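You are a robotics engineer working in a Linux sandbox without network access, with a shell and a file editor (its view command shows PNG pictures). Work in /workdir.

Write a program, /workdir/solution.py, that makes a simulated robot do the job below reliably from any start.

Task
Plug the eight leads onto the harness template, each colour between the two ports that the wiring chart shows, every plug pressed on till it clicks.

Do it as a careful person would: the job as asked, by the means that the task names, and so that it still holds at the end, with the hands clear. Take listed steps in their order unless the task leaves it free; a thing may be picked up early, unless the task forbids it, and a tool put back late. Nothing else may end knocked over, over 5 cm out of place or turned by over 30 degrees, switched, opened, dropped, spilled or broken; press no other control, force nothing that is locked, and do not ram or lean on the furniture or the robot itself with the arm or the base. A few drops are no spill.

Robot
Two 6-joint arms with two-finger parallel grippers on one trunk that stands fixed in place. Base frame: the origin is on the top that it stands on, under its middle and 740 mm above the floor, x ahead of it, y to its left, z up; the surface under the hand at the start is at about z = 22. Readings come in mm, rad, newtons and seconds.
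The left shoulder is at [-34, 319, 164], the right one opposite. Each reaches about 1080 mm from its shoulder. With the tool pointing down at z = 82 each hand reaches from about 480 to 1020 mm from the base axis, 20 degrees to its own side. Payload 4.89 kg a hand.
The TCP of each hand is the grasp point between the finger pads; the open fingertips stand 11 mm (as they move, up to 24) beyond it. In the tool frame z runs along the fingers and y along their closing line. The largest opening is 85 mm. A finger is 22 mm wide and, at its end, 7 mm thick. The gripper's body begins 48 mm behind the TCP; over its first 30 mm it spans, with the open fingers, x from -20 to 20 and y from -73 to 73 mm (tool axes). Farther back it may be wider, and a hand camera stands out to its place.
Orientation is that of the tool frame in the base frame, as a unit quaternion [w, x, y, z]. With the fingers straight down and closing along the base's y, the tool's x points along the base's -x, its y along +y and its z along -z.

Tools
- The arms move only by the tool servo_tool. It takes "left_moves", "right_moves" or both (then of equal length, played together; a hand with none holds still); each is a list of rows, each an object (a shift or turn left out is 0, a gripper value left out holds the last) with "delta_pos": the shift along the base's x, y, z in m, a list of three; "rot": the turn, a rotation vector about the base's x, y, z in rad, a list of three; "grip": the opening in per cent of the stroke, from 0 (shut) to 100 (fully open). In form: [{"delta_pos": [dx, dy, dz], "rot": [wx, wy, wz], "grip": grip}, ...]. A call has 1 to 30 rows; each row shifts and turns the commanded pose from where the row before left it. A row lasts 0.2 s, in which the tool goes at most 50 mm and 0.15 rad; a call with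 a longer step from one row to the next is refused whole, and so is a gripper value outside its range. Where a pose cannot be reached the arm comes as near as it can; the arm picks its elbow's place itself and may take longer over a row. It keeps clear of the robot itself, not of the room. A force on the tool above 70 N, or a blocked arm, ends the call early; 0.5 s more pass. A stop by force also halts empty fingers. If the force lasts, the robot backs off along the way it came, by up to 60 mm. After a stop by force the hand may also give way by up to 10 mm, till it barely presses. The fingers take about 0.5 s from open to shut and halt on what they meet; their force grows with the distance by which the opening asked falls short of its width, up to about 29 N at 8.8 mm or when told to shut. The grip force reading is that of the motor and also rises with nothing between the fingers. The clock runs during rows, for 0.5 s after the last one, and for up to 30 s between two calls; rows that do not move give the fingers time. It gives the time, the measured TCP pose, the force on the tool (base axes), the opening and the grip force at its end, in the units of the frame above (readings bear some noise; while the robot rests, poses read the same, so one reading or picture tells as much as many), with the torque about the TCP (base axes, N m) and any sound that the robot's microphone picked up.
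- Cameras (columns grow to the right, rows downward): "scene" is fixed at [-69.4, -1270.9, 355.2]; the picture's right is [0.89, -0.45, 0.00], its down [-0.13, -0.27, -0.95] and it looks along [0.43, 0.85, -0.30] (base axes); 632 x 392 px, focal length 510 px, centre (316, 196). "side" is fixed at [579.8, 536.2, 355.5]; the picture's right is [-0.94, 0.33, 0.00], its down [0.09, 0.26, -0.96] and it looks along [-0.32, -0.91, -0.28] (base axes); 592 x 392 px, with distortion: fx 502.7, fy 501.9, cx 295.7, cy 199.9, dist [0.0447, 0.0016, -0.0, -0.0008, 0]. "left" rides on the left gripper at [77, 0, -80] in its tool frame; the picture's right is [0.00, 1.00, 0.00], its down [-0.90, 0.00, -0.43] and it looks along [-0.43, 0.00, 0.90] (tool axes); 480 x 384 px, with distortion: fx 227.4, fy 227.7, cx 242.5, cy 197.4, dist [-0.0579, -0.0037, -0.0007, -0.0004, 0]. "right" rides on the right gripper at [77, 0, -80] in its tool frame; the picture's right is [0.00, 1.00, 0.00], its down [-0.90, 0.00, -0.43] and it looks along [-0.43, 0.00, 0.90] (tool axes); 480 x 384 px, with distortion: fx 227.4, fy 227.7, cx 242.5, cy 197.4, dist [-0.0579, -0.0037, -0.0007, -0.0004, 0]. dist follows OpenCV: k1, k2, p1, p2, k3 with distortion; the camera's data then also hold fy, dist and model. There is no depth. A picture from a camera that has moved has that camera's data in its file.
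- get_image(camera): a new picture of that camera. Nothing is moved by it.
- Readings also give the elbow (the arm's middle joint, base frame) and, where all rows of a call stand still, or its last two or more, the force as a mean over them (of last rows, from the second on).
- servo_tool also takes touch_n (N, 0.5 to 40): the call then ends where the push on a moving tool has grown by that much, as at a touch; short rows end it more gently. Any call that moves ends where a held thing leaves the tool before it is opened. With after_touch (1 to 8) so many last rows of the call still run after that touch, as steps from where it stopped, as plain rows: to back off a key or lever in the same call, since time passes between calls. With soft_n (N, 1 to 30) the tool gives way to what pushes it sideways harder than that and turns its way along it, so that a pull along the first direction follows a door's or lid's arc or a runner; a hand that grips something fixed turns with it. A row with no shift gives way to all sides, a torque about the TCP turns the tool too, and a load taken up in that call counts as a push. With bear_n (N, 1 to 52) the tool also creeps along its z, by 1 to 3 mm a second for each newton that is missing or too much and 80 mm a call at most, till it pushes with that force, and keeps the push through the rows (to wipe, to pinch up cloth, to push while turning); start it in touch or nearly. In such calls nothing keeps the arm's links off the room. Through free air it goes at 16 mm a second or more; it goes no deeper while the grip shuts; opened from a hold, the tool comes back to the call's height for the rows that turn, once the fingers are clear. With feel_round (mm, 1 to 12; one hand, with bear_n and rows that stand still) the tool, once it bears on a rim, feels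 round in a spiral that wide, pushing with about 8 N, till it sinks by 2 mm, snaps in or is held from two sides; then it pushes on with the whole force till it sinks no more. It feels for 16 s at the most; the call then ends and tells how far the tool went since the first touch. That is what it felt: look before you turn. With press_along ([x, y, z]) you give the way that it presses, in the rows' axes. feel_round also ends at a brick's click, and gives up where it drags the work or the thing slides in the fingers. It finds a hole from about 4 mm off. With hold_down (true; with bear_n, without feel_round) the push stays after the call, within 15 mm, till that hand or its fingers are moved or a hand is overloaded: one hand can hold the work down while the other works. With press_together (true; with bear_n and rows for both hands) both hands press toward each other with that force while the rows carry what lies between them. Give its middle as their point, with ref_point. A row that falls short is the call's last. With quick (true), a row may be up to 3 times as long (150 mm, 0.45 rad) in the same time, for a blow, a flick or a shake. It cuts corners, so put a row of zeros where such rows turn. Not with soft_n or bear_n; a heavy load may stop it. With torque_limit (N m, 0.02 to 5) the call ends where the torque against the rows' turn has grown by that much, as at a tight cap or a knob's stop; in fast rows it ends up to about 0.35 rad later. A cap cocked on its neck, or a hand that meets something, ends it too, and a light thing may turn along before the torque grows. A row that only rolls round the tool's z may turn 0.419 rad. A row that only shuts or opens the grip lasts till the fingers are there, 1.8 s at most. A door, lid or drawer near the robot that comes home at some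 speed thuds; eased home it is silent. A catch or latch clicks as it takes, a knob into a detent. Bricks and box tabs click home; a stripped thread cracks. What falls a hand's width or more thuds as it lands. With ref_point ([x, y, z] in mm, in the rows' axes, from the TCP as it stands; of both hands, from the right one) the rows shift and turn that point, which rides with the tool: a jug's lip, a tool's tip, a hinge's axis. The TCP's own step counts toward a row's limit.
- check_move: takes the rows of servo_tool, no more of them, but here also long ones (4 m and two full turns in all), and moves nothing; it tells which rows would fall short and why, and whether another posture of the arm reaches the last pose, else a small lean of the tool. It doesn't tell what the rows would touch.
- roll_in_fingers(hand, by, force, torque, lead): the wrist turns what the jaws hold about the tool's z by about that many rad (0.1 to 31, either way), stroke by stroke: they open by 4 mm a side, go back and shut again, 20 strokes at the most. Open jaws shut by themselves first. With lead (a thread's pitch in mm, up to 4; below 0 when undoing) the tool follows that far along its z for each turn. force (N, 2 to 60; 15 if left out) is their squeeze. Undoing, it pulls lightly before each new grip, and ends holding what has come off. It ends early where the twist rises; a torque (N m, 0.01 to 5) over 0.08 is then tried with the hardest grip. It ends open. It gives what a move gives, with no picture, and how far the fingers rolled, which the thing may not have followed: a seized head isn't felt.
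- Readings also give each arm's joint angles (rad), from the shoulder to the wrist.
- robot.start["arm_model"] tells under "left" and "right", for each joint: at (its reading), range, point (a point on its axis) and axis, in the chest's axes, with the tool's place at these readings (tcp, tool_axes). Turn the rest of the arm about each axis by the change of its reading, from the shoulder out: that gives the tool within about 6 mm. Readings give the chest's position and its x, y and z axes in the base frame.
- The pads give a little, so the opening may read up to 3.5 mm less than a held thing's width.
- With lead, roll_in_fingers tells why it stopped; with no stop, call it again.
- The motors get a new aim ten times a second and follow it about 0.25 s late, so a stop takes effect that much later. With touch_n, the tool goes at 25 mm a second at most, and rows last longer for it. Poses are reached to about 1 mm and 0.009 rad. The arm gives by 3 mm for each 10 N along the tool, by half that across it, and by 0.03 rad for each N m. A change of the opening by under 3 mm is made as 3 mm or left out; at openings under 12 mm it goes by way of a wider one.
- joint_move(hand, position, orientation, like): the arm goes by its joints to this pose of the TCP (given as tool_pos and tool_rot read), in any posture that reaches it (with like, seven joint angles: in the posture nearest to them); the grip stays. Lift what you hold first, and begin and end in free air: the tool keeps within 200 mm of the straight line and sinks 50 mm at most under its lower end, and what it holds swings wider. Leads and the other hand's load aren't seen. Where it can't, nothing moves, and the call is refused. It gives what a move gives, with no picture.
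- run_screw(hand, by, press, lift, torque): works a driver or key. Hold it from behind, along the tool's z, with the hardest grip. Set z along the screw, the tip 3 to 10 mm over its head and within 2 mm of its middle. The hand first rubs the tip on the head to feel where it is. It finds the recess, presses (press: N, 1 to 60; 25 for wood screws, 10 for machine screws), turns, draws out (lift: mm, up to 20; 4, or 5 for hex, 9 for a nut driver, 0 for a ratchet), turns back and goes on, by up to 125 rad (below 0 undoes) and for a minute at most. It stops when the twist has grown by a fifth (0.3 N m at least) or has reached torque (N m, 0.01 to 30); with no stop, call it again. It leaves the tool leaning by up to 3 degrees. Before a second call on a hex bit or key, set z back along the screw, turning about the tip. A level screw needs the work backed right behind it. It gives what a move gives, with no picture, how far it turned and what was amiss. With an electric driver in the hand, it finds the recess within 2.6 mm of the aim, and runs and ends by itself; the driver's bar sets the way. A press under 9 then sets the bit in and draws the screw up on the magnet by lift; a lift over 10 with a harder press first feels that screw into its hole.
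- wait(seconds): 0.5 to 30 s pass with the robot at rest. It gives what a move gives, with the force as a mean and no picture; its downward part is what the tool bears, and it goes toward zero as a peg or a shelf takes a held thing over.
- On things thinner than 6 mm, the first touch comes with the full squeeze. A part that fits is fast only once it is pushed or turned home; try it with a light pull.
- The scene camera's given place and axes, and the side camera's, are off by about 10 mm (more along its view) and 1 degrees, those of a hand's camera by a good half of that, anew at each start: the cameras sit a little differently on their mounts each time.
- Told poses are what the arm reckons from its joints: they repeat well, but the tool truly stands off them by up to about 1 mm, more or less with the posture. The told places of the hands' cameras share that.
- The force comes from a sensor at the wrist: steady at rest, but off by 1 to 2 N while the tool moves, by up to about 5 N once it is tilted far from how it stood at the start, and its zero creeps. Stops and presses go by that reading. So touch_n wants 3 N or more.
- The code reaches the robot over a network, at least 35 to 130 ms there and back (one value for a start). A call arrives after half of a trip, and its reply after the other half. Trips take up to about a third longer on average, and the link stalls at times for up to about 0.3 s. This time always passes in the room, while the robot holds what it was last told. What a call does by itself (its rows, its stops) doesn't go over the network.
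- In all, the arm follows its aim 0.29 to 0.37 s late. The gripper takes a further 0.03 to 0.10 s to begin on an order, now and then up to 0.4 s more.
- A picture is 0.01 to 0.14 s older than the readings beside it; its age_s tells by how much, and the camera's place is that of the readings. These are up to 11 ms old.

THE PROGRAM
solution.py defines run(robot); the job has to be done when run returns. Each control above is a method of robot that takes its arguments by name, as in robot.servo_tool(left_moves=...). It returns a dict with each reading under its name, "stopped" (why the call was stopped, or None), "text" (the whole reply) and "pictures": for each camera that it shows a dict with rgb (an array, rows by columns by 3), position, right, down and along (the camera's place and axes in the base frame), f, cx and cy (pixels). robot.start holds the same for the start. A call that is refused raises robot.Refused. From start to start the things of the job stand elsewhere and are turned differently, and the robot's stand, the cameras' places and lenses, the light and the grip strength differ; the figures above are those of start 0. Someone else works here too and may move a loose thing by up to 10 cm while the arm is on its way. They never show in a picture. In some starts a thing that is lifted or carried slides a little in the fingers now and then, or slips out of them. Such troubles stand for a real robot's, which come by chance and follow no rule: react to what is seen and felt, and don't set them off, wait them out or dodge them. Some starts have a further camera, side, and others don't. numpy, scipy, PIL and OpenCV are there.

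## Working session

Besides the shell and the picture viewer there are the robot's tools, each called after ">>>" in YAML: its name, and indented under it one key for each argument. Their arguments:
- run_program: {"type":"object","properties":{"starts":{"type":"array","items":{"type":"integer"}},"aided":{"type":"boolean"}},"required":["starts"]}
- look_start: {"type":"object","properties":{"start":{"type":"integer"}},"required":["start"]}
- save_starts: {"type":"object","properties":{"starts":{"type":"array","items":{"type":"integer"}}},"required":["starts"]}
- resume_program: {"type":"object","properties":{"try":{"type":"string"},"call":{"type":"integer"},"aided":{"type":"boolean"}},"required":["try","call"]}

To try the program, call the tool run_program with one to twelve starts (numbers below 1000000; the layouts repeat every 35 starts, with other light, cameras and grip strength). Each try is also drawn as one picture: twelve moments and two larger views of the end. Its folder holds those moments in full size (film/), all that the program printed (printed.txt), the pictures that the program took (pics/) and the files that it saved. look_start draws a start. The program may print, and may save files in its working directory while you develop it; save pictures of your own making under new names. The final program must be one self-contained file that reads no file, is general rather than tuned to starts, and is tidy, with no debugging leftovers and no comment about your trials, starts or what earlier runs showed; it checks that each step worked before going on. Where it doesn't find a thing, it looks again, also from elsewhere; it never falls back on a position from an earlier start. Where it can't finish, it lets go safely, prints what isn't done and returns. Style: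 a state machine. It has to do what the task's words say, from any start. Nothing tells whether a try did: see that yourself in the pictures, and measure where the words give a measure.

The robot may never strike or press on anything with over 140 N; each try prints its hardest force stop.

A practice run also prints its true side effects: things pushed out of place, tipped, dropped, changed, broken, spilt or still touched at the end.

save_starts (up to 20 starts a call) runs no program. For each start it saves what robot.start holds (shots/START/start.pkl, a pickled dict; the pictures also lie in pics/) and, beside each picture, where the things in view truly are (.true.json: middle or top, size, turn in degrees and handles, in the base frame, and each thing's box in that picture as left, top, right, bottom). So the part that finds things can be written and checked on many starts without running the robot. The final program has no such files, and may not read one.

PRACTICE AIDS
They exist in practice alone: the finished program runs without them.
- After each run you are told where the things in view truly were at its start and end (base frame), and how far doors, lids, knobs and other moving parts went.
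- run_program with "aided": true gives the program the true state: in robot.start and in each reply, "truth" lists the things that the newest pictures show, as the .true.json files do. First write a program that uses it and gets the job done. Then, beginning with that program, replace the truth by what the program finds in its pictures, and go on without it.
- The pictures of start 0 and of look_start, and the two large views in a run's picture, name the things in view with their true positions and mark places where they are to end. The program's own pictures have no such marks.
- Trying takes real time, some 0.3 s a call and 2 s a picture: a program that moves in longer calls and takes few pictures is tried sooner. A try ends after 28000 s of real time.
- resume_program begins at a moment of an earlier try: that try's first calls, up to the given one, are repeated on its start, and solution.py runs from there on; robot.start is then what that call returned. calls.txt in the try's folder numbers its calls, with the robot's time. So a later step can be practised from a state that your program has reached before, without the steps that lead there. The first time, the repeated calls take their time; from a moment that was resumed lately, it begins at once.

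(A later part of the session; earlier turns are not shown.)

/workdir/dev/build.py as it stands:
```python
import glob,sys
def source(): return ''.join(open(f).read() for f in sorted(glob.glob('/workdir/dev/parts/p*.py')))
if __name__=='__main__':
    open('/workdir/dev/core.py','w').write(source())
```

```bash
cd /workdir/dev; cat parts/p5_look.py; cat harness.py; cat stub.py; cat final.py
```

```text
# ---------------------------------------------------------------- looking about

class Eyes:
    """Finds the template, the chart and the plugs, and keeps the room's maps up to date."""

    def __init__(self, hand):
        self.hand, self.room = hand, hand.room
        self.board = self.chart = self.wiring = None
        self.balance = np.ones(3, np.float32)
        shape = self.room.grid.shape[:2]
        self.bench, self.bare = np.zeros(shape, bool), np.zeros(shape, bool)
        self.cords = {colour: np.zeros(shape, bool) for colour in COLOURS}
        self.hints = {colour: np.zeros(shape, np.float32) for colour in COLOURS}
        self.loose = {colour: [] for colour in COLOURS}
        self.stations, self.references = [], []

    def look_from(self, pose, lowest=70.0):
        self.hand.travel(pose, opening=STROKE, lowest=lowest, rest=1)
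        return self.hand.look()

    def vantage(self, targets, eyes, spread=25.0):
        """The pose, quickest to reach, that puts the camera at one of these places with the targets in view."""
        hand, targets, eyes = self.hand, np.atleast_2d(targets), np.atleast_2d(eyes)
        bearing = hand.arm.bearing(targets.mean(0))
        turns = np.array(list(itertools.product(np.r_[hand.pose[3], bearing + np.arange(-150, 151, 15)],
                                                (-25, -12, 0, 6, 12, 25, 38, 50))))
        poses = np.hstack([np.repeat(eyes, len(turns), 0), np.tile(turns, (len(eyes), 1))])
        axes = tool_axes(poses)
        x, y, z = np.einsum("tni,nij->jtn", targets[:, None] - poses[:, :3], axes)
        depth, high = 0.9 * z - 0.43 * x, 0.9 * x + 0.43 * z
        poses[:, :3] -= axes @ CAMERA
        seen = (high - spread > -0.05 * depth) & (high + spread < 0.75 * depth) & (abs(y) + spread < 0.95 * depth)
        poses = poses[seen.all(0) & (poses[:, 2] > 30)]
        effort = np.linalg.norm(poses[:, :3] - hand.pose[:3], axis=1) + 5 * np.hypot(*(poses - hand.pose)[:, 3:].T)
        effort += 0.8 * abs(poses[:, 3] - bearing) + 2 * abs(poses[:, 4] - 15)
        clear = hand.margin(poses, STROKE) > 12 if len(poses) else np.zeros(0, bool)
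        return poses[clear][effort[clear].argmin()] if clear.any() else None

    def find_board(self):
        """Finds the template, and from several views of it how the camera sits on the hand."""
        hand = self.hand
        for x, y in ((380, -390), (380, -200), (380, -600), (480, -390), (330, -390)):
            first = self.look_from([x, y, 250, 0, 10], lowest=250)
            rough = spot_board(first)
            if rough is not None:
                break
        else:
            raise Stuck("the template is not in sight")
        self.room.put_board(rough)
        self.room.planes = [chart_solid(np.r_[on_board(rough, [OUTLINE[1] + 5, 0, 0])[:2], rough[3]])]
        pictures = [first.picture]
        for x, y, z, yaw, pitch in ((45, 0, 125, 0, 12), (10, -40, 85, 80, 5), (30, 0, 70, 0, 38), (10, 60, 85, -95, 5),
                                    (20, 40, 110, -150, -10)):
            pose = np.r_[on_board(rough, [x, y, z]), yaw + rough[3], pitch]
            if hand.margin(pose, STROKE)[0] > 8:
                pictures.append(self.look_from(pose).picture)
        fits = [fit_board(pictures, lambda x: (x[:4], x[4:]), np.r_[shifted(rough, first.axes @ shift), shift, 0, 0, 0],
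                          lambda x: np.r_[x[4:7] / 20, (x[2] - BOARD_TOP) * 0.5], (12, 9, 7, 5, 3, 2, 1.5))
                for shift in itertools.product((-9, 0, 9), (-9, 0, 9), (0,))]
        x, share = max(fits, key=lambda fit: fit[1])
        if share < 0.4:
            raise Stuck("the template's edges do not fit")
        self.board, hand.mount = x[:4], x[4:]
        self.room.put_board(self.board)
        around = box_grid((-200, 100, -260, 260), 4.0)
        outside = ~in_box(around, np.array(OUTLINE) * 1.15)
        around = on_board(self.board, around) * [1, 1, 0]
        views = [View(p, hand.mount) for p in pictures]
        tone = np.median(np.vstack([v.sample(around)[outside & v.shows(around)] for v in views]), 0)
        self.balance = (WOOD / tone).astype(np.float32)

    def board_views(self):
        """Views of the template's four quarters, from the same poses each time."""
        if self.stations:
            return [self.look_from(pose, lowest=110) for pose in self.stations]
        stations, views = [], []
        for x, y in ((60, -93), (-60, -93), (-60, 93), (60, 93)):
            middle = on_board(self.board, [x, y, 0])
            pose = self.vantage(middle, [middle + (dx, 0, 210) for dx in (0, -15)], spread=72)
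            if pose is not None:
                stations.append(pose)
                views.append(self.look_from(pose, lowest=110))
        self.stations = stations
        return views

    def stray(self, colour, seated):
        return find_stray(self.board_views(), self.references, self.balance, self.board, colour, seated)

    def find_wiring(self):
        near = np.r_[on_board(self.board, [OUTLINE[1] + 40, 0, 0])[:2], self.board[3]]
        views = []
        for x, y, z, yaw, pitch in ((90, 0, 250, -175, 25), (80, 60, 220, -165, 25), (80, -60, 220, -180, 25),
                                    (40, 0, 280, -175, 30)):
            pose = np.r_[on_board(self.board, [x, y, z]), yaw + self.board[3], pitch]
            if self.hand.margin(pose, STROKE)[0] > 10:
                views.append(self.look_from(pose))
                reading = read_chart(views, self.balance, near)
                if reading:
                    self.chart, self.wiring = reading
                    behind = level(self.board[3])
                    self.room.planes = [chart_solid(self.chart), [(-behind, -behind @ self.chart - CHART_DEPTH)]]
                    return
        raise Stuck("the chart cannot be read")

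    def hidden(self, view, points):
        """Whether the template or the chart stands between the camera and points beside the template."""
        rise = (view.eye - points) / (view.eye[2] - points[..., 2:])
        covered = np.zeros(points.shape[:-1], bool)
        for name in ("board", "parts"):
            top = self.room.layers[name][0]
            covered |= (self.room.beside(name, points + rise * (top - points[..., 2:])) < 1) & (points[..., 2] < top)
        return covered

    def scan(self, views):
        """Takes in from these views where the bench is bare, and where cords and loose plugs lie."""
        room, sightings = self.room, []
        nearest = np.full(self.bench.shape, np.inf)
        for view in views:
            corners = room.cells(view.eye + np.outer((-1.2, 1.2), (1, 1, 0)) * view.eye[2])
            part = tuple(slice(*ends) for ends in corners)
            flat = room.grid[part] + UP * 2
            rgb = cv2.GaussianBlur(view.rgb * self.balance, (0, 0), 0.6)
            ground = ground_of(rgb, 60 * view.focal[0] / view.eye[2])
            tint, shade = chroma(rgb), rgb[..., 0] / ground[..., 0]
            wood = (abs(tint[..., 0] + 4) < 25) & (abs(tint[..., 1]) < 11) & (shade > 0.74) & (shade < 1.3)
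            wood &= rgb[..., 0] > 0.35 * np.percentile(rgb[:200, :, 0], 70)
            likes = np.dstack([likeness(rgb, ground, colour) for colour in COLOURS] + [wood]).astype(np.float32)
            tinted = (view.sample(flat, rgb / ground) - 1) @ unit(CORD_TINTS).T
            away = np.linalg.norm((flat - view.eye)[..., :2], axis=-1) / view.eye[2]
            seen = view.shows(flat) & (away < 1.15) & ~self.hidden(view, flat)
            low, high = view.sample(flat, likes), view.sample(flat + UP * 9, likes)
            wood, best = np.zeros_like(self.bench), seen & (away < nearest[part])
            wood[part] = (low[..., -1] > 0.6) & seen
            self.bench |= wood
            nearest[part][best], self.bare[part][best] = away[best], wood[part][best]
            for k, colour in enumerate(COLOURS):
                self.cords[colour][part][best] = ((tinted.argmax(-1) == k) & (tinted[..., k] > 0.22))[best]
                self.hints[colour][part][best] = high[..., k][best]
                blobs = self.blobs(view, rgb, colour, flat[0, 0] + UP * 9, high[..., k] > 0.5, wood)
                sightings += [(doubt, colour, place) for doubt, place in blobs]
        for colour in COLOURS:
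            kept = [p for p in self.loose[colour] if nearest[room.cells(p)] > 0.8]
            rivals = [p for other in HUES for p in self.loose[other] if colour not in HUES]
            for _, _, place in sorted((s for s in sightings if s[1] == colour), key=lambda s: s[0]):
                if all(np.linalg.norm((place - p)[:2]) > gap for ps, gap in ((kept, 15), (rivals, 12)) for p in ps):
                    kept.append(place)
            self.loose[colour] = kept

    def blobs(self, view, rgb, colour, corner, mask, wood):
        """(doubt, place) of each plug-sized blob with bench around it, in a map that begins at that corner."""
        room, found = self.room, []
        count, _, stats, centres = cv2.connectedComponentsWithStats(
            cv2.morphologyEx(mask.astype(np.uint8), cv2.MORPH_OPEN, disc(3)))
        for stat, centre in zip(stats[1:], centres[1:]):
            place = corner + np.r_[centre[::-1], 0] * room.STEP
            away = np.linalg.norm((place - view.eye)[:2]) / view.eye[2]
            ring = place + level(np.arange(0, 360, 10.0)) * 22
            around = wood[room.cells(ring)].sum() / max((room.beside("board", ring) > 8).sum(), 12)
            if not (100 < stat[cv2.CC_STAT_AREA] * room.STEP ** 2 < 600 and stat[2:4].max() * room.STEP < 36
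                    and away < 1.1 and around > 0.4 and view.shows(place + (ring - place) * 0.6).all()
                    and min(room.beside("board", place) - 2, room.beside("clutter", place) - 4) > 0):
                continue
            tone = np.median(view.sample((place + (ring - place) * 0.15)[None], rgb)[0], 0)
            alike = np.linalg.norm(view.sample(ring[None], rgb)[0] - tone, axis=1) < 0.2 * np.linalg.norm(tone)
            if alike.mean() < 0.2 and could_be(tone, colour):
                found.append((away + 1 - around + 2 * alike.mean(), place))
        return found

    def hunches(self, colour, centre, reach):
        """The few places within reach where the bench shows most of a colour, be it no whole plug."""
        room, places = self.room, []
        allowed = (np.linalg.norm((room.grid - centre)[..., :2], axis=-1) < reach) & (room.layers["clutter"][1] > 4)
        allowed &= (room.layers["board"][1] > 0) & ((room.layers["loose"][1] > 2) | (colour in HUES))
        density = cv2.GaussianBlur(self.hints[colour] * allowed, (0, 0), 2.8)
        while len(places) < 3 and density.max() > 0.3:
            places.append(room.grid[np.unravel_index(density.argmax(), density.shape)] + UP * 11)
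            density[np.linalg.norm((room.grid - places[-1])[..., :2], axis=-1) < 25] = 0
        return places

    def survey(self):
        """Looks over the bench all round the template."""
        views = []
        for x, y in ((195, 325), (45, 315), (-105, 315), (10, 0), (-105, -315), (45, -315), (195, -335)):
            spot = on_board(self.board, [x, y, 0]) * [1, 1, 0]
            poses = [np.r_[spot + [dx, 0, 150], 0, pitch] for dx, pitch in ((0, 15), (30, 25), (60, 35))]
            views += [self.look_from(p, lowest=150) for p in [p for p in poses if self.hand.margin(p, STROKE)[0] > 10][:1]]
        room = self.room
        room.put("clutter", 50.0, np.zeros_like(self.bench))
        self.scan(views)
        top = cv2.morphologyEx(self.bench.astype(np.uint8), cv2.MORPH_OPEN, disc(16))
        past_edge = room.grid[..., 1] < np.percentile(room.grid[top > 0][:, 1], 1)
        room.put("edge", -100.0, past_edge)
        clutter = ~self.bench & ~past_edge & (room.layers["board"][1] > 30)
        clutter = cv2.morphologyEx(clutter.astype(np.uint8), cv2.MORPH_OPEN, disc(11))
        room.put("clutter", 50.0, clutter > 0)
        for places in self.loose.values():
            places[:] = [p for p in places if room.beside("clutter", p) > 6]

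    def glance(self, places, spread=55.0):
        """Looks down on these places of the bench from as near as shows them all; gives the view, or None."""
        middle = np.mean(places, 0) * [1, 1, 0]
        for height, aside in ((200, 0), (230, 0), (230, 40), (270, 40), (320, 80)):
            pose = self.vantage(places, middle + UP * height + aside * level(np.arange(0, 360, 45.0)), spread)
            if pose is not None:
                view = self.look_from(pose, lowest=100)
                self.scan([view])
                return view
        return None

    def wholeness(self, view, colour):
        """Near 1 if the cord runs unbroken from plug to plug, much less if another lies across it."""
        ends, step = np.array(self.loose[colour][:2]), 0.6
        low, high = ends.min(0) - 110, ends.max(0) + 110
        grid = box_grid((low[0], high[0], low[1], high[1]), step) + UP * 2
        rgb = cv2.GaussianBlur(view.sample(grid, view.rgb.astype(np.float32)) * self.balance, (0, 0), 0.8)
        others = [c for c in COLOURS if c != colour
                  and (c == "black" or any(in_box(p, (low[0] - 150, high[0] + 150, low[1], high[1])) for p in self.loose[c]))]
        share = cord_share(rgb / ground_of(rgb, 90) - 1, colour, others or ["white"])
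        share[~view.shows(grid)] = 0
        unseen = self.hidden(view, grid) | (self.room.beside("board", grid) < 8)
        ridge = (share > 0.35) & (share >= cv2.dilate(share, disc(1))) & ~unseen
        plugs = [np.linalg.norm(grid - view.at_height(view.project(p), 2.0), axis=-1) < 9 for p in ends]
        for floor in np.arange(1.4, 0.1, -0.05):
            _, parts = cv2.connectedComponents(((share > floor) | unseen | plugs[0] | plugs[1]).astype(np.uint8))
            if plugs[0].any() and set(parts[plugs[0]]) & set(parts[plugs[1]]):
                on_cord = ridge & np.isin(parts, parts[plugs[0]])
                return floor / np.median(share[on_cord]) if on_cord.any() else 1.0
        return 0.0

    def cord_toward(self, colour, place):
        """A point of the cord a hand's width from the plug at that place, or None."""
        _, parts = cv2.connectedComponents(cv2.dilate(self.cords[colour].astype(np.uint8), disc(2)))
        away = np.linalg.norm((self.room.grid - place)[..., :2], axis=-1)
        own = np.isin(parts, parts[self.cords[colour] & (away < 16)]) & (away > 45) & (away < 65)
        return np.median(self.room.grid[own], 0) if own.any() else None

    def bare_without(self, colour):
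        def around(mask, cells):
            return cv2.dilate(mask.astype(np.uint8), disc(cells)) > 0
        others = np.any([self.cords[c] for c in COLOURS if c not in (colour, "black")], 0)
        open_bench = (self.room.layers["clutter"][1] > 10) & (self.room.layers["board"][1] > 10)
        return self.bare | around(self.cords[colour], 8) & ~around(others, 1) & open_bench

    def lifted(self, colour):
        """Takes a lead off the maps of the bench."""
        self.bare, self.loose[colour] = self.bare_without(colour), []
        self.cords[colour][:] = self.hints[colour][:] = False

    def elbow_room(self, colour):
        """For each cell, how far the bench is bare around it once that lead is gone."""
        taken = ~self.bare_without(colour)
        return self.room.distances(cv2.morphologyEx(taken.astype(np.uint8), cv2.MORPH_OPEN, disc(1)) > 0)

    def examine(self, colour, place):
        """Looks at a plug from three sides and gives how it lies, or None if there is none."""
        views, first = [], heading(self.hand.pose[:3] - place)
        for third in range(3):
            eyes = np.array([place + r * (level(first + 120.0 * third + a) * np.sin(t) + UP * np.cos(t))
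                             for a in (0, -25, 25) for t in np.radians((36, 27)) for r in (150, 185)])
            ground = place * [1, 1, 0] + UP * 3
            open_view = [self.room.gap(ground + unit(e - ground) * np.arange(8, 140, 6.0)[:, None], ("loose",)).min() > 6
                         for e in eyes]
            for choice in (eyes[open_view], place + (eyes - place) * [0.25, 0.25, 1.15]):
                pose = self.vantage(place, choice) if len(choice) else None
                if pose is not None:
                    views.append(self.look_from(pose, lowest=min(pose[2], self.hand.pose[2])))
                    break
        fits = []
        for with_metal in (False, True):
            plug = fit_plug(views, self.balance, place, colour, with_metal)
            fits += [plug] if plug and plug.match > 0.45 else []
            if fits and fits[0].match > 0.75:
                break
        return max(fits, key=lambda fit: fit.match, default=None)
import pickle,time,sys,traceback,numpy as np
np.set_printoptions(suppress=True,precision=1,linewidth=220)
def desc(f):
    hd=lambda v:np.degrees(np.arctan2(v[1],v[0]))
    return 'none' if f is None else '%s t%.0f top%.0f stub%.0f/%.0f m%.2f %s'%(f.middle,f.tilt,hd(f.axis),hd(f.stub),np.degrees(np.arcsin(f.stub[2])),f.match,getattr(f,'results',[])[:3])
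LIMIT=5400
class Proxy:
    def __init__(s,robot):
        s._r=robot; s.t0=time.time(); s.start=robot.start; s.Refused=robot.Refused; s.n=0; s.log=[]; s.truth=robot.start.get('truth'); s.clock=0; s.f=open('trace.txt','w'); s.last=robot.start
    def __getattr__(s,name):
        def call(**k):
            if time.time()-s.t0>LIMIT or s.n>1800: raise RuntimeError('watchdog')
            s.n+=1; r=getattr(s._r,name)(**k); s.clock=r.get('clock',s.clock)
            if name=='get_image':
                s.truth=r.get('truth'); d=r['pictures'][k['camera']]; d['call']=s.n; d['cam']=k['camera']
                s.log.append(('pic',s.n,{a:b for a,b in d.items() if a!='rgb'},s.truth,{a:b for a,b in s.last.items() if a.startswith('right')}))
                print(s.n,'pic',file=s.f,flush=True)
            elif 'right_tool_pos' in r:
                s.last=r
                extra=[l[:300] for l in r['text'].split('\n') if not l.startswith(('left','right','chest','clock','stopped'))]
                print(s.n,r['clock'],len(k.get('right_moves',[])),{a:b for a,b in k.items() if 'moves' not in a} or '',r['right_tool_pos'],'F',r.get('right_mean force',r['right_contact_force']),'M',r['right_moment'],'op',r['right_opening'],r['right_grasp_force'],(r['stopped'] or '').replace('the force on the tool changed by as much as was asked','TOUCH').split('; the commanded')[0],extra or '',file=s.f,flush=True)
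            return r
        return call
    def note(s,*a,show=False):
        t=' '.join(str(round(float(x),2)) if isinstance(x,(float,np.floating)) else str(x) for x in a)
        print('#',t,file=s.f,flush=True)
        if show: print(t,flush=True)
        if a[0]=='!!' or a[:2]==('==','CHOOSE'): s.save()
    def trouble(s,*a): s.note('!!',*a,str(sys.exc_info()[1])[:150])
    def keep(s,tag,obj): s.log.append((tag,s.n,obj))
    def pics(s,n=1): return [e[1] for e in s.log if e[0]=='pic'][-n:]
    def exam(s,c,p,f):
        if f is not None: f.patches=None; f.results=[(round(r[0]),round(r[1].tilt)) for r in sorted(f.results,key=lambda r:r[0])]
        s.keep('exam',(c,p,s.pics(3),f)); s.note('exam',c,p,desc(f))
    def plan(s,j):
        g,p=j.grasp,j.plan; s.keep('plan',(j.lead.colour,j.plug,g,p))
        s.note('plan',j.lead.colour,'grasp',g.pose,'op',g.opening,'beta',g.pitch,'stub',g.stub,'cost',g.cost,*(('port',p.port,'yaw',p.yaw,'astray',(p.yaw+g.stub-j.lead.stub_wish(p.port)+180)%360-180,'cost',p.cost,'spot',p.spot) if p else ()))
    def snap(s,tag,j):
        j.hand.look(); s.keep('snap',(tag,j.lead and j.lead.colour,s.n,j.grasp,j.plan)); s.note('snap',tag,s.n)
    def plugs(s,c): return [t for t in s.truth or [] if t['name']==c+' plug']
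    def save(s): pickle.dump(s.log,open('log.pkl','wb'))
def guarded(fn):
    def run(robot):
        R=Proxy(robot); t0=time.time(); c0=time.process_time()
        try: fn(R)
        except Exception: 
            t=traceback.format_exc(); print(t[-700:]); print(t,file=R.f,flush=True)
        R.note('real',round(time.time()-t0),'cpu',round(time.process_time()-c0),'sim',R.clock); R.save()
    return run
def loadlog(run):
    import cv2
    L=pickle.load(open(run+'/log.pkl','rb'))
    import glob,os
    files=sorted((f for f in glob.glob(run+'/pics/*_right.png') if int(os.path.basename(f).split('_')[0])>0),key=lambda f:int(os.path.basename(f).split('_')[0]))
    ents=[e for e in L if e[0]=='pic' and e[2]['cam']=='right']
    files=files[len(files)-len(ents):] if len(files)>len(ents) else files
    idx={e[1]:(e,f) for e,f in zip(ents,files)}
    class Pics(dict):
        order=[e[1] for e in ents]
        def __missing__(s,n):
            e,f=idx[n]; d=dict(e[2]); d['rgb']=cv2.imread(f)[:,:,::-1].copy(); d['truth']=e[3]; d['state']=e[4]; d['file']=f; s[n]=d; return d
    return L,Pics()
def park(R):
    d=(np.array([400,400,380])-R.start['left_tool_pos'])/1000; n=int(np.linalg.norm(d)/.048)+1
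    return R.servo_tool(left_moves=[{'delta_pos':list(d/n)}]*n)
import os; os.environ['OMP_NUM_THREADS']=os.environ['OPENBLAS_NUM_THREADS']='1'
import sys; sys.path.insert(0,'/workdir/dev')
import core, harness
run=harness.guarded(core.run)
import build
text=''.join(l for l in build.source().splitlines(True) if not l.rstrip().endswith('#D'))
open('/workdir/dev/final_solution.py','w').write(text)
```

```bash
cd /workdir/dev; cat parts/p2_colour.py; python st1.py 017 | cut -c1-420
```

```text
# ---------------------------------------------------------------- colours

WOOD = np.array([150.0, 120.0, 92.0], np.float32)
# Where each lead's colour lies from the bench's own in the plane of chroma().
HUES = {"red": (120, -110), "orange": (115, -20), "yellow": (115, 72), "green": (-118, 145),
        "blue": (-190, -32), "purple": (-80, -72)}
PLUG_HUES = {"red": 317, "orange": 350, "yellow": 35, "green": 131, "blue": 189, "purple": 210}
GREY = (-52, 0)
COLOURS = list(HUES) + ["white", "black"]
# By what share a cord of each colour changes the bench's red, green and blue.
CORD_TINTS = np.array([(1, -37, -32), (10, -14, -33), (25, 33, -22), (-34, -12, -20), (-38, -25, 27), (-19, -30, 20),
                       (25, 42, 70), (-40, -42, -40)], np.float32) / 100


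def chroma(rgb):
    """Hue and saturation of a white-balanced image as a vector from the colour of wood."""
    rgb = rgb + WOOD * 0.05
    share = rgb / rgb.sum(-1, keepdims=True) - WOOD / WOOD.sum()
    return np.stack([(share[..., 0] - share[..., 2]) * 350, share[..., 1] * 600], -1)


def toward(tint, hue):
    """How far a tint goes toward a hue and how far it strays, as shares of that hue."""
    hue = np.array(hue, np.float32) / np.dot(hue, hue)
    return tint @ hue, abs(tint[..., 0] * hue[1] - tint[..., 1] * hue[0])


def likeness(rgb, ground, colour, close=False):
    """0 to 1 for each pixel: how much it looks like a lead of that colour on that ground."""
    tint = chroma(rgb)
    if colour in HUES:
        along, astray = toward(tint, HUES[colour])
        along = along * ramp(astray - 0.15 * along, 0.25, 0.1)
        if not close:
            return ramp(along, 0.15, 0.6)
        brightness = np.clip(rgb.sum(-1) / ground.sum(-1), 0.75, 1.5)
        full = np.clip(np.percentile(along, 97), 0.6, 1.3)
        return ramp(np.minimum(along / full, 1 - (1 - along / full) * brightness), 0.2, 0.75)
    plain = ramp(np.linalg.norm(tint - np.array(GREY) * 0.6, axis=-1), 85, 55)
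    if colour == "white":
        paler = (rgb[..., 2] / ground[..., 2] - 1) * ramp(toward(tint, GREY)[0], 0.0, 0.4) * plain
        full = np.clip(np.percentile(paler, 97), 0.4, 1.6) if close else 0.7
        return ramp(paler / full, 0.15, 0.8)
    darker = rgb[..., 0] / ground[..., 0]
    grey = ramp(toward(tint, GREY)[0], 0.3, 0.8) * ramp(darker, 1.0, 0.8)
    return np.maximum(ramp(darker, 0.72, 0.38), grey) * plain


def could_be(tone, colour):
    """Whether a white-balanced tone may be that of a plug of that colour."""
    tint = chroma(tone)
    if colour not in HUES:
        return np.linalg.norm(tint) < 78 and tint[0] < -15
    return colour == min(PLUG_HUES, key=lambda other: abs(wrap(PLUG_HUES[other] - heading(tint))))


def cord_share(change, colour, others):
    """How much of a cord of that colour each pixel holds, where it may be mixed with one of the others."""
    own, shares, misfits = CORD_TINTS[COLOURS.index(colour)], [], []
    for other in others:
        pair = np.array([own, CORD_TINTS[COLOURS.index(other)]])
        second = np.maximum(change @ np.linalg.pinv(pair)[:, 1:], 0)
        first = np.maximum((change - second * pair[1]) @ own / (own @ own), 0)
        shares.append(first)
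        misfits.append(np.linalg.norm(change - first[..., None] * own - second * pair[1], axis=-1) + 0.03 * first)
    return np.take_along_axis(np.array(shares), np.argmin(misfits, 0)[None], 0)[0]


def ground_of(rgb, span):
    """The image with everything narrower than about half the span (pixels) taken out."""
    step = max(int(span / 15), 1)
    small = np.clip(rgb[::step, ::step] * 0.7, 1, 255).astype(np.uint8)
    smooth = cv2.medianBlur(small, 15).astype(np.float32) / 0.7
    return cv2.resize(smooth, rgb.shape[1::-1], interpolation=cv2.INTER_LINEAR)


# ---------------------------------------------------------------- plugs in pictures

@dataclass
class Plug:
    """A plug's place: the middle of its body, and its axes (stub, sideways, mouth to top)."""
    middle: np.ndarray
    axes: np.ndarray
    match: float = 1.0

    @property
    def stub(self):
        return self.axes[:, 0]

    @property
    def axis(self):
        return self.axes[:, 2]

    @property
    def tilt(self):
        return np.degrees(np.arccos(np.clip(self.axis[2], -1, 1)))

    def at(self, height):
        return self.middle + self.axis * (height - BODY_MIDDLE)


def plug_axes(stub, axis):
    side = unit(np.cross(axis, stub))
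    return np.stack([np.cross(side, axis), side, axis], -1)


class Patch:
    """A view redrawn as if aimed straight at one point, for comparing it with a plug's outline."""
    STEP, HALF = 0.8, 26

    def __init__(self, view, balance, point, colour):
        self.eye, self.range = view.eye, np.linalg.norm(point - view.eye)
        self.along = unit(point - view.eye)
        right = unit(np.cross(view.axes[:, 1], self.along))
        self.across = np.stack([right, np.cross(self.along, right)], -1)
        wide = np.moveaxis(np.mgrid[-45:46, -45:46][::-1], 0, -1) * self.STEP
        points = point + wide @ self.across.T
        rgb = view.sample(points, view.rgb.astype(np.float32)) * balance
        rgb = cv2.GaussianBlur(rgb, (0, 0), 0.6)
        ground = ground_of(rgb, 75)
        inner = (slice(45 - self.HALF, 46 + self.HALF),) * 2
        self.rgb, self.points, self.grid = rgb[inner], points[inner], wide[inner].astype(np.float32)
        body = likeness(rgb, ground, colour, close=True)[inner].astype(np.float32)
        self.body = cv2.morphologyEx(body, cv2.MORPH_CLOSE, disc(1.5))
        along, astray = toward(chroma(self.rgb), GREY)
        along -= np.clip(toward(chroma(ground[inner]), GREY)[0], 0, 0.5)
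        shiny = ramp(self.rgb[..., 2] / ground[inner][..., 2], 1.0, 1.5)
        self.metal = np.maximum(ramp(along, 0.15, 0.6) * (colour != "black"), shiny)
        self.metal = (self.metal * ramp(astray, 0.6, 0.3) * (1 - self.body)).astype(np.float32)
        self.valid = view.shows(self.points)
        self.near = self.valid & (np.linalg.norm(self.grid, axis=-1) < 20.5)
        self.colour = colour

    def blob_ray(self, with_metal):
        """The ray through the plug-sized blob nearest to the patch's middle, or None."""
        solid = cv2.GaussianBlur((self.body + with_metal * self.metal) * self.valid, (0, 0), 1.0) > 0.45
        solid = cv2.morphologyEx(solid.astype(np.uint8), cv2.MORPH_CLOSE, disc(2))
        count, _, stats, centres = cv2.connectedComponentsWithStats(
            cv2.morphologyEx(solid, cv2.MORPH_OPEN, disc(5)))
        centres = [(centres[i] - self.HALF) * self.STEP for i in range(1, count)
                   if stats[i, cv2.CC_STAT_AREA] * self.STEP ** 2 < 620]
        if not centres:
            return None
        return unit(self.along * self.range + self.across @ min(centres, key=np.linalg.norm))

    def _flat(self, points):
        scale = self.range / ((points - self.eye) @ self.along)[:, None]
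        return ((points - self.eye) @ self.across * scale).astype(np.float32), scale.astype(np.float32)

    def _cylinder(self, grid, start, end, radius):
        """Distance of the grid's points from the outlines of cylinders."""
        (a, scale_a), (b, scale_b) = self._flat(start), self._flat(end)
        length = np.linalg.norm(b - a, axis=1, keepdims=True) + 1e-6
        way = (b - a + 1e-6) / np.linalg.norm(b - a + 1e-6, axis=1, keepdims=True)
        normal = way[:, ::-1] * np.float32([-1, 1])
        s = way @ grid.T - (way * a).sum(1, keepdims=True)
        t = abs(normal @ grid.T - (normal * a).sum(1, keepdims=True))
        width = radius * (scale_a + (scale_b - scale_a) * np.clip(s / length, 0, 1))
        distance = np.maximum(t - width, np.maximum(-s, s - length))
        for centre, offset, r in ((start, s, radius * scale_a), (end, s - length, radius * scale_b)):
            facing = abs((unit(end - start) * unit(centre - self.eye)).sum(1, keepdims=True))
            minor = r * np.maximum(facing, 0.08).astype(np.float32)
            p, q = offset / minor, t / r
            g = np.sqrt(p * p + q * q) + 1e-6
            rim = (g - 1) * g / (np.sqrt((p / minor) ** 2 + (q / r) ** 2) + 1e-7)
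            distance = np.minimum(distance, np.maximum(rim, t - r))
        return distance

    def outline(self, middles, axes, swell, keep):
        """What share of each kept pixel plugs' coloured parts, their collars and their lit parts would cover."""
        grid, stub, axis = self.grid[keep], axes[:, :, 0], axes[:, :, 2]
        mouth = middles - axis * BODY_MIDDLE
        shoulder, root, top = (mouth + axis * height for height in (COLLAR_HEIGHT, STUB_HEIGHT, HEIGHT))

        def cover(*cylinder):
            return np.clip(0.5 + (np.float32(swell)[:, None] - self._cylinder(grid, *cylinder)) / 2.0, 0, 1)
        body, collar = cover(shoulder, top, RADIUS), cover(mouth, shoulder, COLLAR_RADIUS)
        neck = np.maximum(cover(root, root + stub * STUB_REACH, STUB_RADIUS),
                          cover(root, root + stub * (STUB_REACH + 4), CORD_RADIUS))
        coloured = lit = np.maximum(body, neck)
        if self.colour == "white":
            ridge, upright = 4 * unit(UP - axis * axis[:, 2:]), ramp(axis[:, 2:], 0.5, 0.8)
            lit = (upright * cover(top - axis * 0.2, top, RADIUS)
                   + ramp(abs(axis[:, 2:]), 0.8, 0.5) * cover(shoulder + axis + ridge, top - axis + ridge, 4.5))
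            lit = np.maximum(lit, 0.6 * neck * (1 - body))
        mouth_first = ((axis * unit(middles - self.eye)).sum(1) > 0)[:, None]
        in_front = np.where(mouth_first, 1 - collar, 1)
        return coloured * in_front, np.where(mouth_first, collar, collar * (1 - coloured)), lit * in_front

    def misfit(self, middles, axes, swell, sparse=False):
        keep = self.near & (np.indices(self.near.shape) % 2 == 0).all(0) if sparse else self.near
        coloured, collar, lit = self.outline(middles, axes, swell, keep)
        body, metal = self.body[keep], self.metal[keep]
        shaded = (coloured - lit) * (0.15 + 0.6 * body)
        if self.colour not in HUES:
            lit = lit + shaded + collar * (0.15 + 0.5 * body)
        return np.concatenate([lit - body, 0.6 * (0.6 * collar - metal) * (1 - (shaded > 0) * coloured)], 1)


def lowest_point(middles, axes):
    rise = axes[..., 2, 2]
    lean = np.sqrt(np.maximum(1 - rise * rise, 0) + 1e-4)
    body = -abs(rise) * (HEIGHT - BODY_MIDDLE) - lean * RADIUS
    stub = axes[..., 2, 0] * STUB_REACH + rise * (STUB_HEIGHT - BODY_MIDDLE) - CORD_RADIUS
    return middles[..., 2] + np.min([body, stub, -rise * BODY_MIDDLE - lean * COLLAR_RADIUS], 0)


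def descend(residuals, start, steps, rounds=14):
    """Damped least squares for a function that takes many guesses at once; gives (cost, guess)."""
    x, damping = np.array(start, float), 0.05
    cost = np.inf
    for _ in range(rounds):
        r = residuals(np.vstack([x, x + np.diag(steps)])).astype(float)
        slope = r[1:] - r[0]
        normal = slope @ slope.T
        tries = [x - steps * np.linalg.solve(normal + (d * np.diag(normal).mean() + 1e-9) * np.eye(len(x)),
                                             slope @ r[0]) * gain
                 for d, gain in ((damping * 0.1, 2.0), (damping * 0.1, 1.0), (damping, 1.0), (damping * 20, 1.0))]
        costs = (residuals(np.array(tries)).astype(float) ** 2).sum(1)
        cost = r[0] @ r[0]
        if costs.min() > cost - 0.02:
            break
        x, cost = tries[costs.argmin()], costs.min()
    return cost, x


def fit_plug(views, balance, guess, colour, with_metal):
    """The plug on the bench that best explains the views near a guessed place, or None."""
    for _ in range(2):
        patches = [Patch(v, balance, guess, colour) for v in views]
        rays = [(p.eye, p.blob_ray(with_metal)) for p in patches]
        rays = [(eye, np.eye(3) - np.outer(r, r)) for eye, r in rays if r is not None]
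        if len(rays) < 2:
            return None
        guess = np.linalg.solve(sum(m for _, m in rays) + 0.003 * np.eye(3),
                                sum(m @ eye for eye, m in rays) + 0.003 * guess)
    patches = [Patch(v, balance, guess, colour) for v in views]
    tones = np.vstack([p.rgb[p.valid & (p.body > 0.5) & (np.linalg.norm(p.grid, axis=-1) < 10)] for p in patches])
    if not len(tones) or colour != "black" and not could_be(np.median(tones, 0), colour):
        return None
    turns = level(np.arange(0, 360, 15.0))
    families = [[plug_axes(t, UP) for t in turns], [plug_axes(t, -UP) for t in turns],
                [plug_axes(np.cross(UP, t) * np.cos(r) + UP * np.sin(r), t)
                 for t in turns for r in np.radians([-15, 40, 90, 140, 195])]]
    results = []
    for family, keep in zip(families, (1, 1, 4)):
        family = np.array(family)
        middles, swell = np.tile(guess, (len(family), 1)), np.zeros(len(family))
        costs = sum((p.misfit(middles, family, swell, True) ** 2).sum(1) for p in patches)
        seeds = []
        for axes in family[np.argsort(costs)]:
            if len(seeds) < keep and all(np.trace(axes.T @ s) < 2.0 for s in seeds):
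                seeds.append(axes)
        if keep > 1:
            seeds.append(seeds[0] * [1, -1, -1])
        for seed in seeds:
            def residuals(x, seed=seed):
                axes = Rotation.from_rotvec(x[:, 3:6]).as_matrix() @ seed
                rest = lowest_point(x[:, :3], axes)
                askew = axes[:, 2:, 2] * axes[:, :2, 2]
                priors = np.column_stack([x[:, 6] * 2, 3 * np.minimum(rest, 0) + 7 * np.tanh(np.maximum(rest, 0) / 4),
                                          7 * askew / np.hypot(0.1, np.linalg.norm(askew, axis=1, keepdims=True))])
                return np.hstack([p.misfit(x[:, :3], axes, x[:, 6]) for p in patches] + [priors])
            cost, x = descend(residuals, np.r_[guess, np.zeros(4)], np.r_[[0.2] * 3, [0.025] * 3, 0.1])
            results.append((cost, Plug(x[:3], Rotation.from_rotvec(x[3:6]).as_matrix() @ seed)))
    cost, plug = min(results, key=lambda r: r[0])
    blank = sum((p.body ** 2 + (0.6 * p.metal) ** 2)[p.near].sum() for p in patches)
    plug.match = 1 - cost / (blank + 1e-6)
    plug.results, plug.patches = results, patches  #D
    return plug

== 017_start35 937
   red@346 L23 L42 [0x] L86 L14 [55a] L43 L33 [0x] L17 L43 [0x] L-13 L76 [60x] L-15 L71 [0x] y0.59 L36 [0x] L-17 L-12 [-35] LAY !PLUG:pin@572 L5 L-21 [-30] LAY OK L-12 [55x] S [-15] !PICK:empty@649 S [-0] OK
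== 017_start37 732
   white@149 S [-0] LAY OK L48 [-25] !PICK:fingers@185 L17 [55x] !PICK:fingers@201 L9 [55x] S [-15] OK
   yellow@525 S [0] LAY OK y0.19 H - [55x] S [0] !BRIN:caught@599 y0.2 H - - [55x] !SET_:caught@642 T25 [-0x] !PICK:empty@657 y0.2 L72 [50a] S [-15] OK
== 017_start38 959
   red@37 S S [-15] LAY !LAY_:caught@57 L3 S [-0] LAY !LAY_:caught@85 L-2 S [0] LAY !LAY_:caught@111 L-2 S [-15] LAY(0.5,6) !LAY_:caught@137 L1 S [0] LAY !LAY_:caught@163
   white@169 S [0] LAY OK L76 [50a] !PICK:down@202 L39 [50x] S [-15] OK
   yellow@259 S [0] LAY OK y0.2 H - H [55x] L70 [50a] T30 [-0x] !PICK:empty@354 L30 [0x] L27 [55x] !PICK:empty@386 L21 [55x] !PICK:empty@400 L25 [-35x] !PICK:empty@414 L20 [50x] !PICK:empty@428 L24 [55x] !PICK:empty@442 L20 [50x] !PICK:empty@456 L16 [50x] !PICK:empty@470 L25 [50x] !PICK:empty@484 L18 [55x] !PICK:empty@498 L15 [20x] L8 [0x]
   blue@547 S [0] LAY OK S [0] !PICK:down@580 S [-30] OK
   red@676 T123 S [0] LAY !LAY_:caught@696
   red@835 L-7 S [-0] LAY(0.8,3) !LAY_:caught@855 L-8 S [15] LAY !LAY_:caught@881
== 017_start40 1287
   yellow@150 S [0] LAY OK L42 [55x] !PICK:down@191 L42 [-30x] !PICK:empty@205 L41 [0x] L56 [0x] L61 [55a] !PICK:down@257 L47 [50x] !PICK:fingers@273 L51 [50x] L51 [60x] L40 [0x] L32 [60] !PICK:fingers@348 L20 [0x] L15 [0x] L11 [0x] L9 [0x] L5 [0x]
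   blue@446 L9 S [0] LAY OK y0.31 - - - - - - y0.42 !SEAR:at@550 y0.41 - - - y0.41 !SEAR:at@601
   orange@734 L80 L89 - - [-20x] !PICK:empty@775 y0.11 L-10 [0x] !SET_:caught@802 y0.1 L12 [60x] y0.11 S [15] LAY OK L36 [50x] S [0] OK
   blue@993 y0.44 - y0.63 [0x] !PICK:empty@1032 y0.34 - - y0.5 [0x] !PICK:empty@1081 y0.6 [0x] !PICK:empty@1096 y0.54 S [-15] !PICK:fingers@1119 L-18 [35a] !PICK:empty@1133 L-17 L-17 L-19 L-17 L-18 [-35a] !PICK:empty@1185 L-20 [20a] !SET_:caught@1205 L-49 [0x] L-19 [55x] S [-0] OK
== 017_start42 963
   blue@41 S S [45] LAY !LAY_:caught@61 L-65 S [35a] S [-0] LAY !LAY_:caught@107 y0.7 [20x] !PICK:empty@126 S [15] LAY !LAY_:caught@144 y0.66 [0x] !PICK:empty@163 L-68 L-16 [0x] !PICK:down@182 S L-9 [0x] !PICK:caught@204
   yellow@212 S [-15] !LAY_:out@225 S [-0] !LAY_:out@245 S [-0] !LAY_:out@265 S [-15] !LAY_:out@285 S [-0] !LAY_:out@304 S [-0] !LAY_:out@323
   purple@424 S [0] LAY OK L11 [0x] L8 [0x] L20 [60x] S [-15] OK
   white@619 L42 L51 [0x] L41 L78 [0x] L33 L50 [60x] S [0] LAY OK S [-15] OK
   blue@922 L-16 L34 [55] LAY(1,5) !LAY_:caught@945
== 017_start46 1142
   white@33 S [0] LAY OK L9 [50x] !PICK:down@74 L9 [50x] !PICK:down@87 L9 [0x] L20 [-30x] S [-15] OK
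   purple@290 S [0] LAY OK L5 [0x] L4 [0x] L3 [60x] L1 [0x] L3 [60x] L-1 [50] !PLUG:empty@441 y0.78 [20x] !PICK:down@454 y0.78 [20x] !SET_:caught@472 L-15 [60] !PRES:click@502 y0.81 [-20x] !PICK:empty@516 y0.81 [20x] L-7 [0x] L-15 [60] !PRES:click@584 y0.8 [-20x] !PICK:down@597 y0.8 [20x] !PICK:down@610
   orange@665 L1 S [0] LAY OK L-5 [-35x] !PICK:down@705 L-6 [60x] L9 [0x] L12 [60x] L2 [0x] L11 [55x] L9 [60] !BRIN:one@820 L-5 [20x] L9 [55] !PLUG:empty@865 y0.84 [0x] !PICK:caught@881 !SET_:caught@883 y0.85 [0x] !PICK:caught@900 L-13 [55] !PLUG:pin@943 !SET_:caught@946
   green@1007 S [0] LAY OK S [-0] !PICK:fingers@1053 L88 [60] !PICK:fingers@1069 L-22 [60a] S [0] !PICK:fingers@1105 T48 [-15] OK
== 017_start47 1801
   blue@41 L-21 L-13 [55x] S [0] LAY OK S [-15x] S [-0] !BRIN:caught@134 S [0] !BRIN:caught@155 T32 [-0x] !PICK:empty@173 y0.84 [0x] S [-15] !PRES:click@229 y0.81 [0x] !SET_:caught@247 L-15 [60x] !SET_:caught@266 L-16 [55x] !SET_:caught@286 L-22 [45x] L-16 [0x] !SET_:caught@325 L-7 [55] !PLUG:pin@357 !SET_:caught@361
   white@419 S [15] LAY OK L12 [50x] !PICK:caught@456 L9 [-30x] S [-15] OK
   green@513 y0.11 !SEAR:at@537
   black@540 S [15] LAY !LAY_:caught@552 - S - [15] LAY OK S [-15] OK
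   orange@617 S [-0] LAY !!!FORCE70@648 !PRES:me@648
   yellow@651 - - - y0.0 !SEAR:at@691
   orange@762 y0.75 [0x] !PICK:caught@777 !SET_:caught@779 y0.74 [0x] !PICK:caught@797 !SET_:caught@799 y0.73 [0x] !PICK:caught@818 !SET_:caught@820 y0.61 [0x] !PICK:caught@839 !SET_:caught@841 y0.77 [0x] !PICK:caught@860 !SET_:caught@862 y0.77 [20x] !PICK:caught@880 !POP@882 !SET_:caught@882
   green@943 y0.11 y0.13 !SEAR:at@973
   yellow@976 y0.0 - - - y0.0 !SEAR:at@1024
   green@1027 y0.14 y0.13 !SEAR:at@1057
   yellow@1060 y0.0 - - - y0.0 !SEAR:at@1108
   green@1111 y0.14 y0.13 !SEAR:at@1141
   yellow@1144 y0.0 - - - y0.0 !SEAR:at@1192
   green@1195 y0.13 y0.13 !SEAR:at@1225
   yellow@1228 y0.0 - - - y0.0 !SEAR:at@1276
   green@1279 y0.14 y0.14 !SEAR:at@1309
   yellow@1312 y0.0 - - - y0.0 !SEAR:at@1360
   green@1363 y0.13 y0.14 !SEAR:at@1393
   yellow@1396 y0.0 - - - y0.0 !SEAR:at@1444
   green@1447 y0.13 y0.14 !SEAR:at@1477
   yellow@1480 y0.0 - - - y0.0 !SEAR:at@1529
   green@1532 y0.12 y0.13 !SEAR:at@1562
   yellow@1565 y0.0 - - - y0.0 !SEAR:at@1613
   green@1616 y0.12 y0.13 !SEAR:at@1646
   yellow@1649 y0.0 - - - y0.0 !SEAR:at@1697
   green@1700 y0.13 y0.13 !SEAR:at@1730
   yellow@1733 y0.0 - - - y0.0 !SEAR:at@1781
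== 017_start49 923
   red@39 S [0] LAY OK L47 [0x] L43 [55x] L71 [60a] L61 [60a] S [-15] !PRES:short@191 y0.8 [20x] !PICK:caught@207 !SET_:caught@209 y0.81 [-20x] !PICK:caught@225 !SET_:caught@227 y0.66 [20x] L74 [50] !PLUG:pin@279 S [-15] OK
   yellow@531 L-1 L1 [50x] L0 L2 [50x] L2 L1 [50x] L1 L2 [50x] !PICK:one@628 L2 L3 [50x] S [15] LAY OK L10 [55x] !PICK:down@702 L10 [0x] L12 [60x] S [-0] OK
== 017_start51 1349
   red@39 L-8 S [20a] L-14 S [-15] LAY !!!FORCE70@109 !PRES:me@109 y0.78 [0x] !PICK:down@124 y0.79 [0x] !PICK:down@139 y0.79 [20x] !PICK:down@154 y0.78 [-20x] !PICK:caught@172 !SET_:caught@174 y0.78 [-20x] !PICK:down@190
   green@321 S [0] LAY !!!FORCE99@363 !PRES:me@363
   red@368 y0.79 [20x] !PICK:down@378
   green@383 y0.09 L8 [60x] y0.12 T25 [-0] LAY OK y0.21 H [55x] y0.2 H [55x] y0.23 - y0.22 !SEAR:at@586 y0.22 H [55x] L30 [50x] S [-0] OK
   red@691 y0.79 [0x] !PICK:caught@706 !SET_:caught@708
   red@776 S [-0] LAY !LAY_:caught@790 !SET_:one@793
   yellow@889 L-1 L-8 [60x] L-27 [-35x] !PICK:empty@928 y0.0 L-21 [50x] L-19 H [50x] y0.0 L-23 [0x] y0.0 S [0] !PICK:fingers@1037 L-19 H [0x] y0.0 S [-0] !PICK:fingers@1085 L-12 H [0x] y0.0 L5 [50] LAY !PLUG:empty@1149
   yellow@1154 y0.68 [0x] !PICK:caught@1169 y0.34 S [-0] LAY !PRES:click@1212
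   yellow@1217 y0.78 [0x] !PICK:caught@1233
== 017_start52 988
   red@37 S [15] LAY OK S [-30] !PRES:short@103 y0.8 [20x] !PICK:caught@119 !SET_:caught@121 y0.81 [-20x] S [-15] !PRES:short@181 y0.8 [-20x] !PICK:caught@197 L14 [-30x] !PICK:empty@216 L-7 [50x] S [-15] !PRES:short@283 y0.8 [-20x] !SET_:caught@301 L83 [-25] !PRES:click@331 y0.8 [20x] !PICK:caught@347 !SET_:caught@349 y0.81 [-20x] !PICK:caught@365 !SET_:caught@367
   white@483 S [0] LAY !PRES:click@509
   white@514 y0.83 [0x] !!!FORCE127@527 y0.83 [0x] L-10 L14 [50x] S [-0] LAY OK S [-15] OK
   yellow@653 L-17 L-17 [50x] L-10 S [-0] LAY OK y0.33 H [55x] L33 [50x] !PICK:fingers@760 L14 [-30x] S [-0] OK
== 017_start53 687
   yellow@344 S [0] LAY OK L8 [60x] !PICK:way@383 L13 [0x] L-13 [55x] !PICK:empty@416 L7 [55x] y0.2 S [0] OK
== 017_start54 887
   white@37 S [-0] LAY !PRES:click@78
   green@381 S [0] !LAY_:out@394 S [-0] !LAY_:out@413 S [-0] !LAY_:out@432 S [-0] LAY OK S [0] OK
   yellow@539 S [0] !LAY_:out@552 y0.01 S [-0] !LAY_:out@580 y0.0 S [-0] !LAY_:out@608 L-5 S [50x] S [-0] LAY OK L11 [0x] L10 [0x] L12 [50x] !PICK:fingers@722 L9 [50x] S [0] OK
   white@771 y0.73 [0x] !!!FORCE70@785 S [-0] LAY OK L78 [50a] !PICK:down@827 L38 [50x] S [-15] OK
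```

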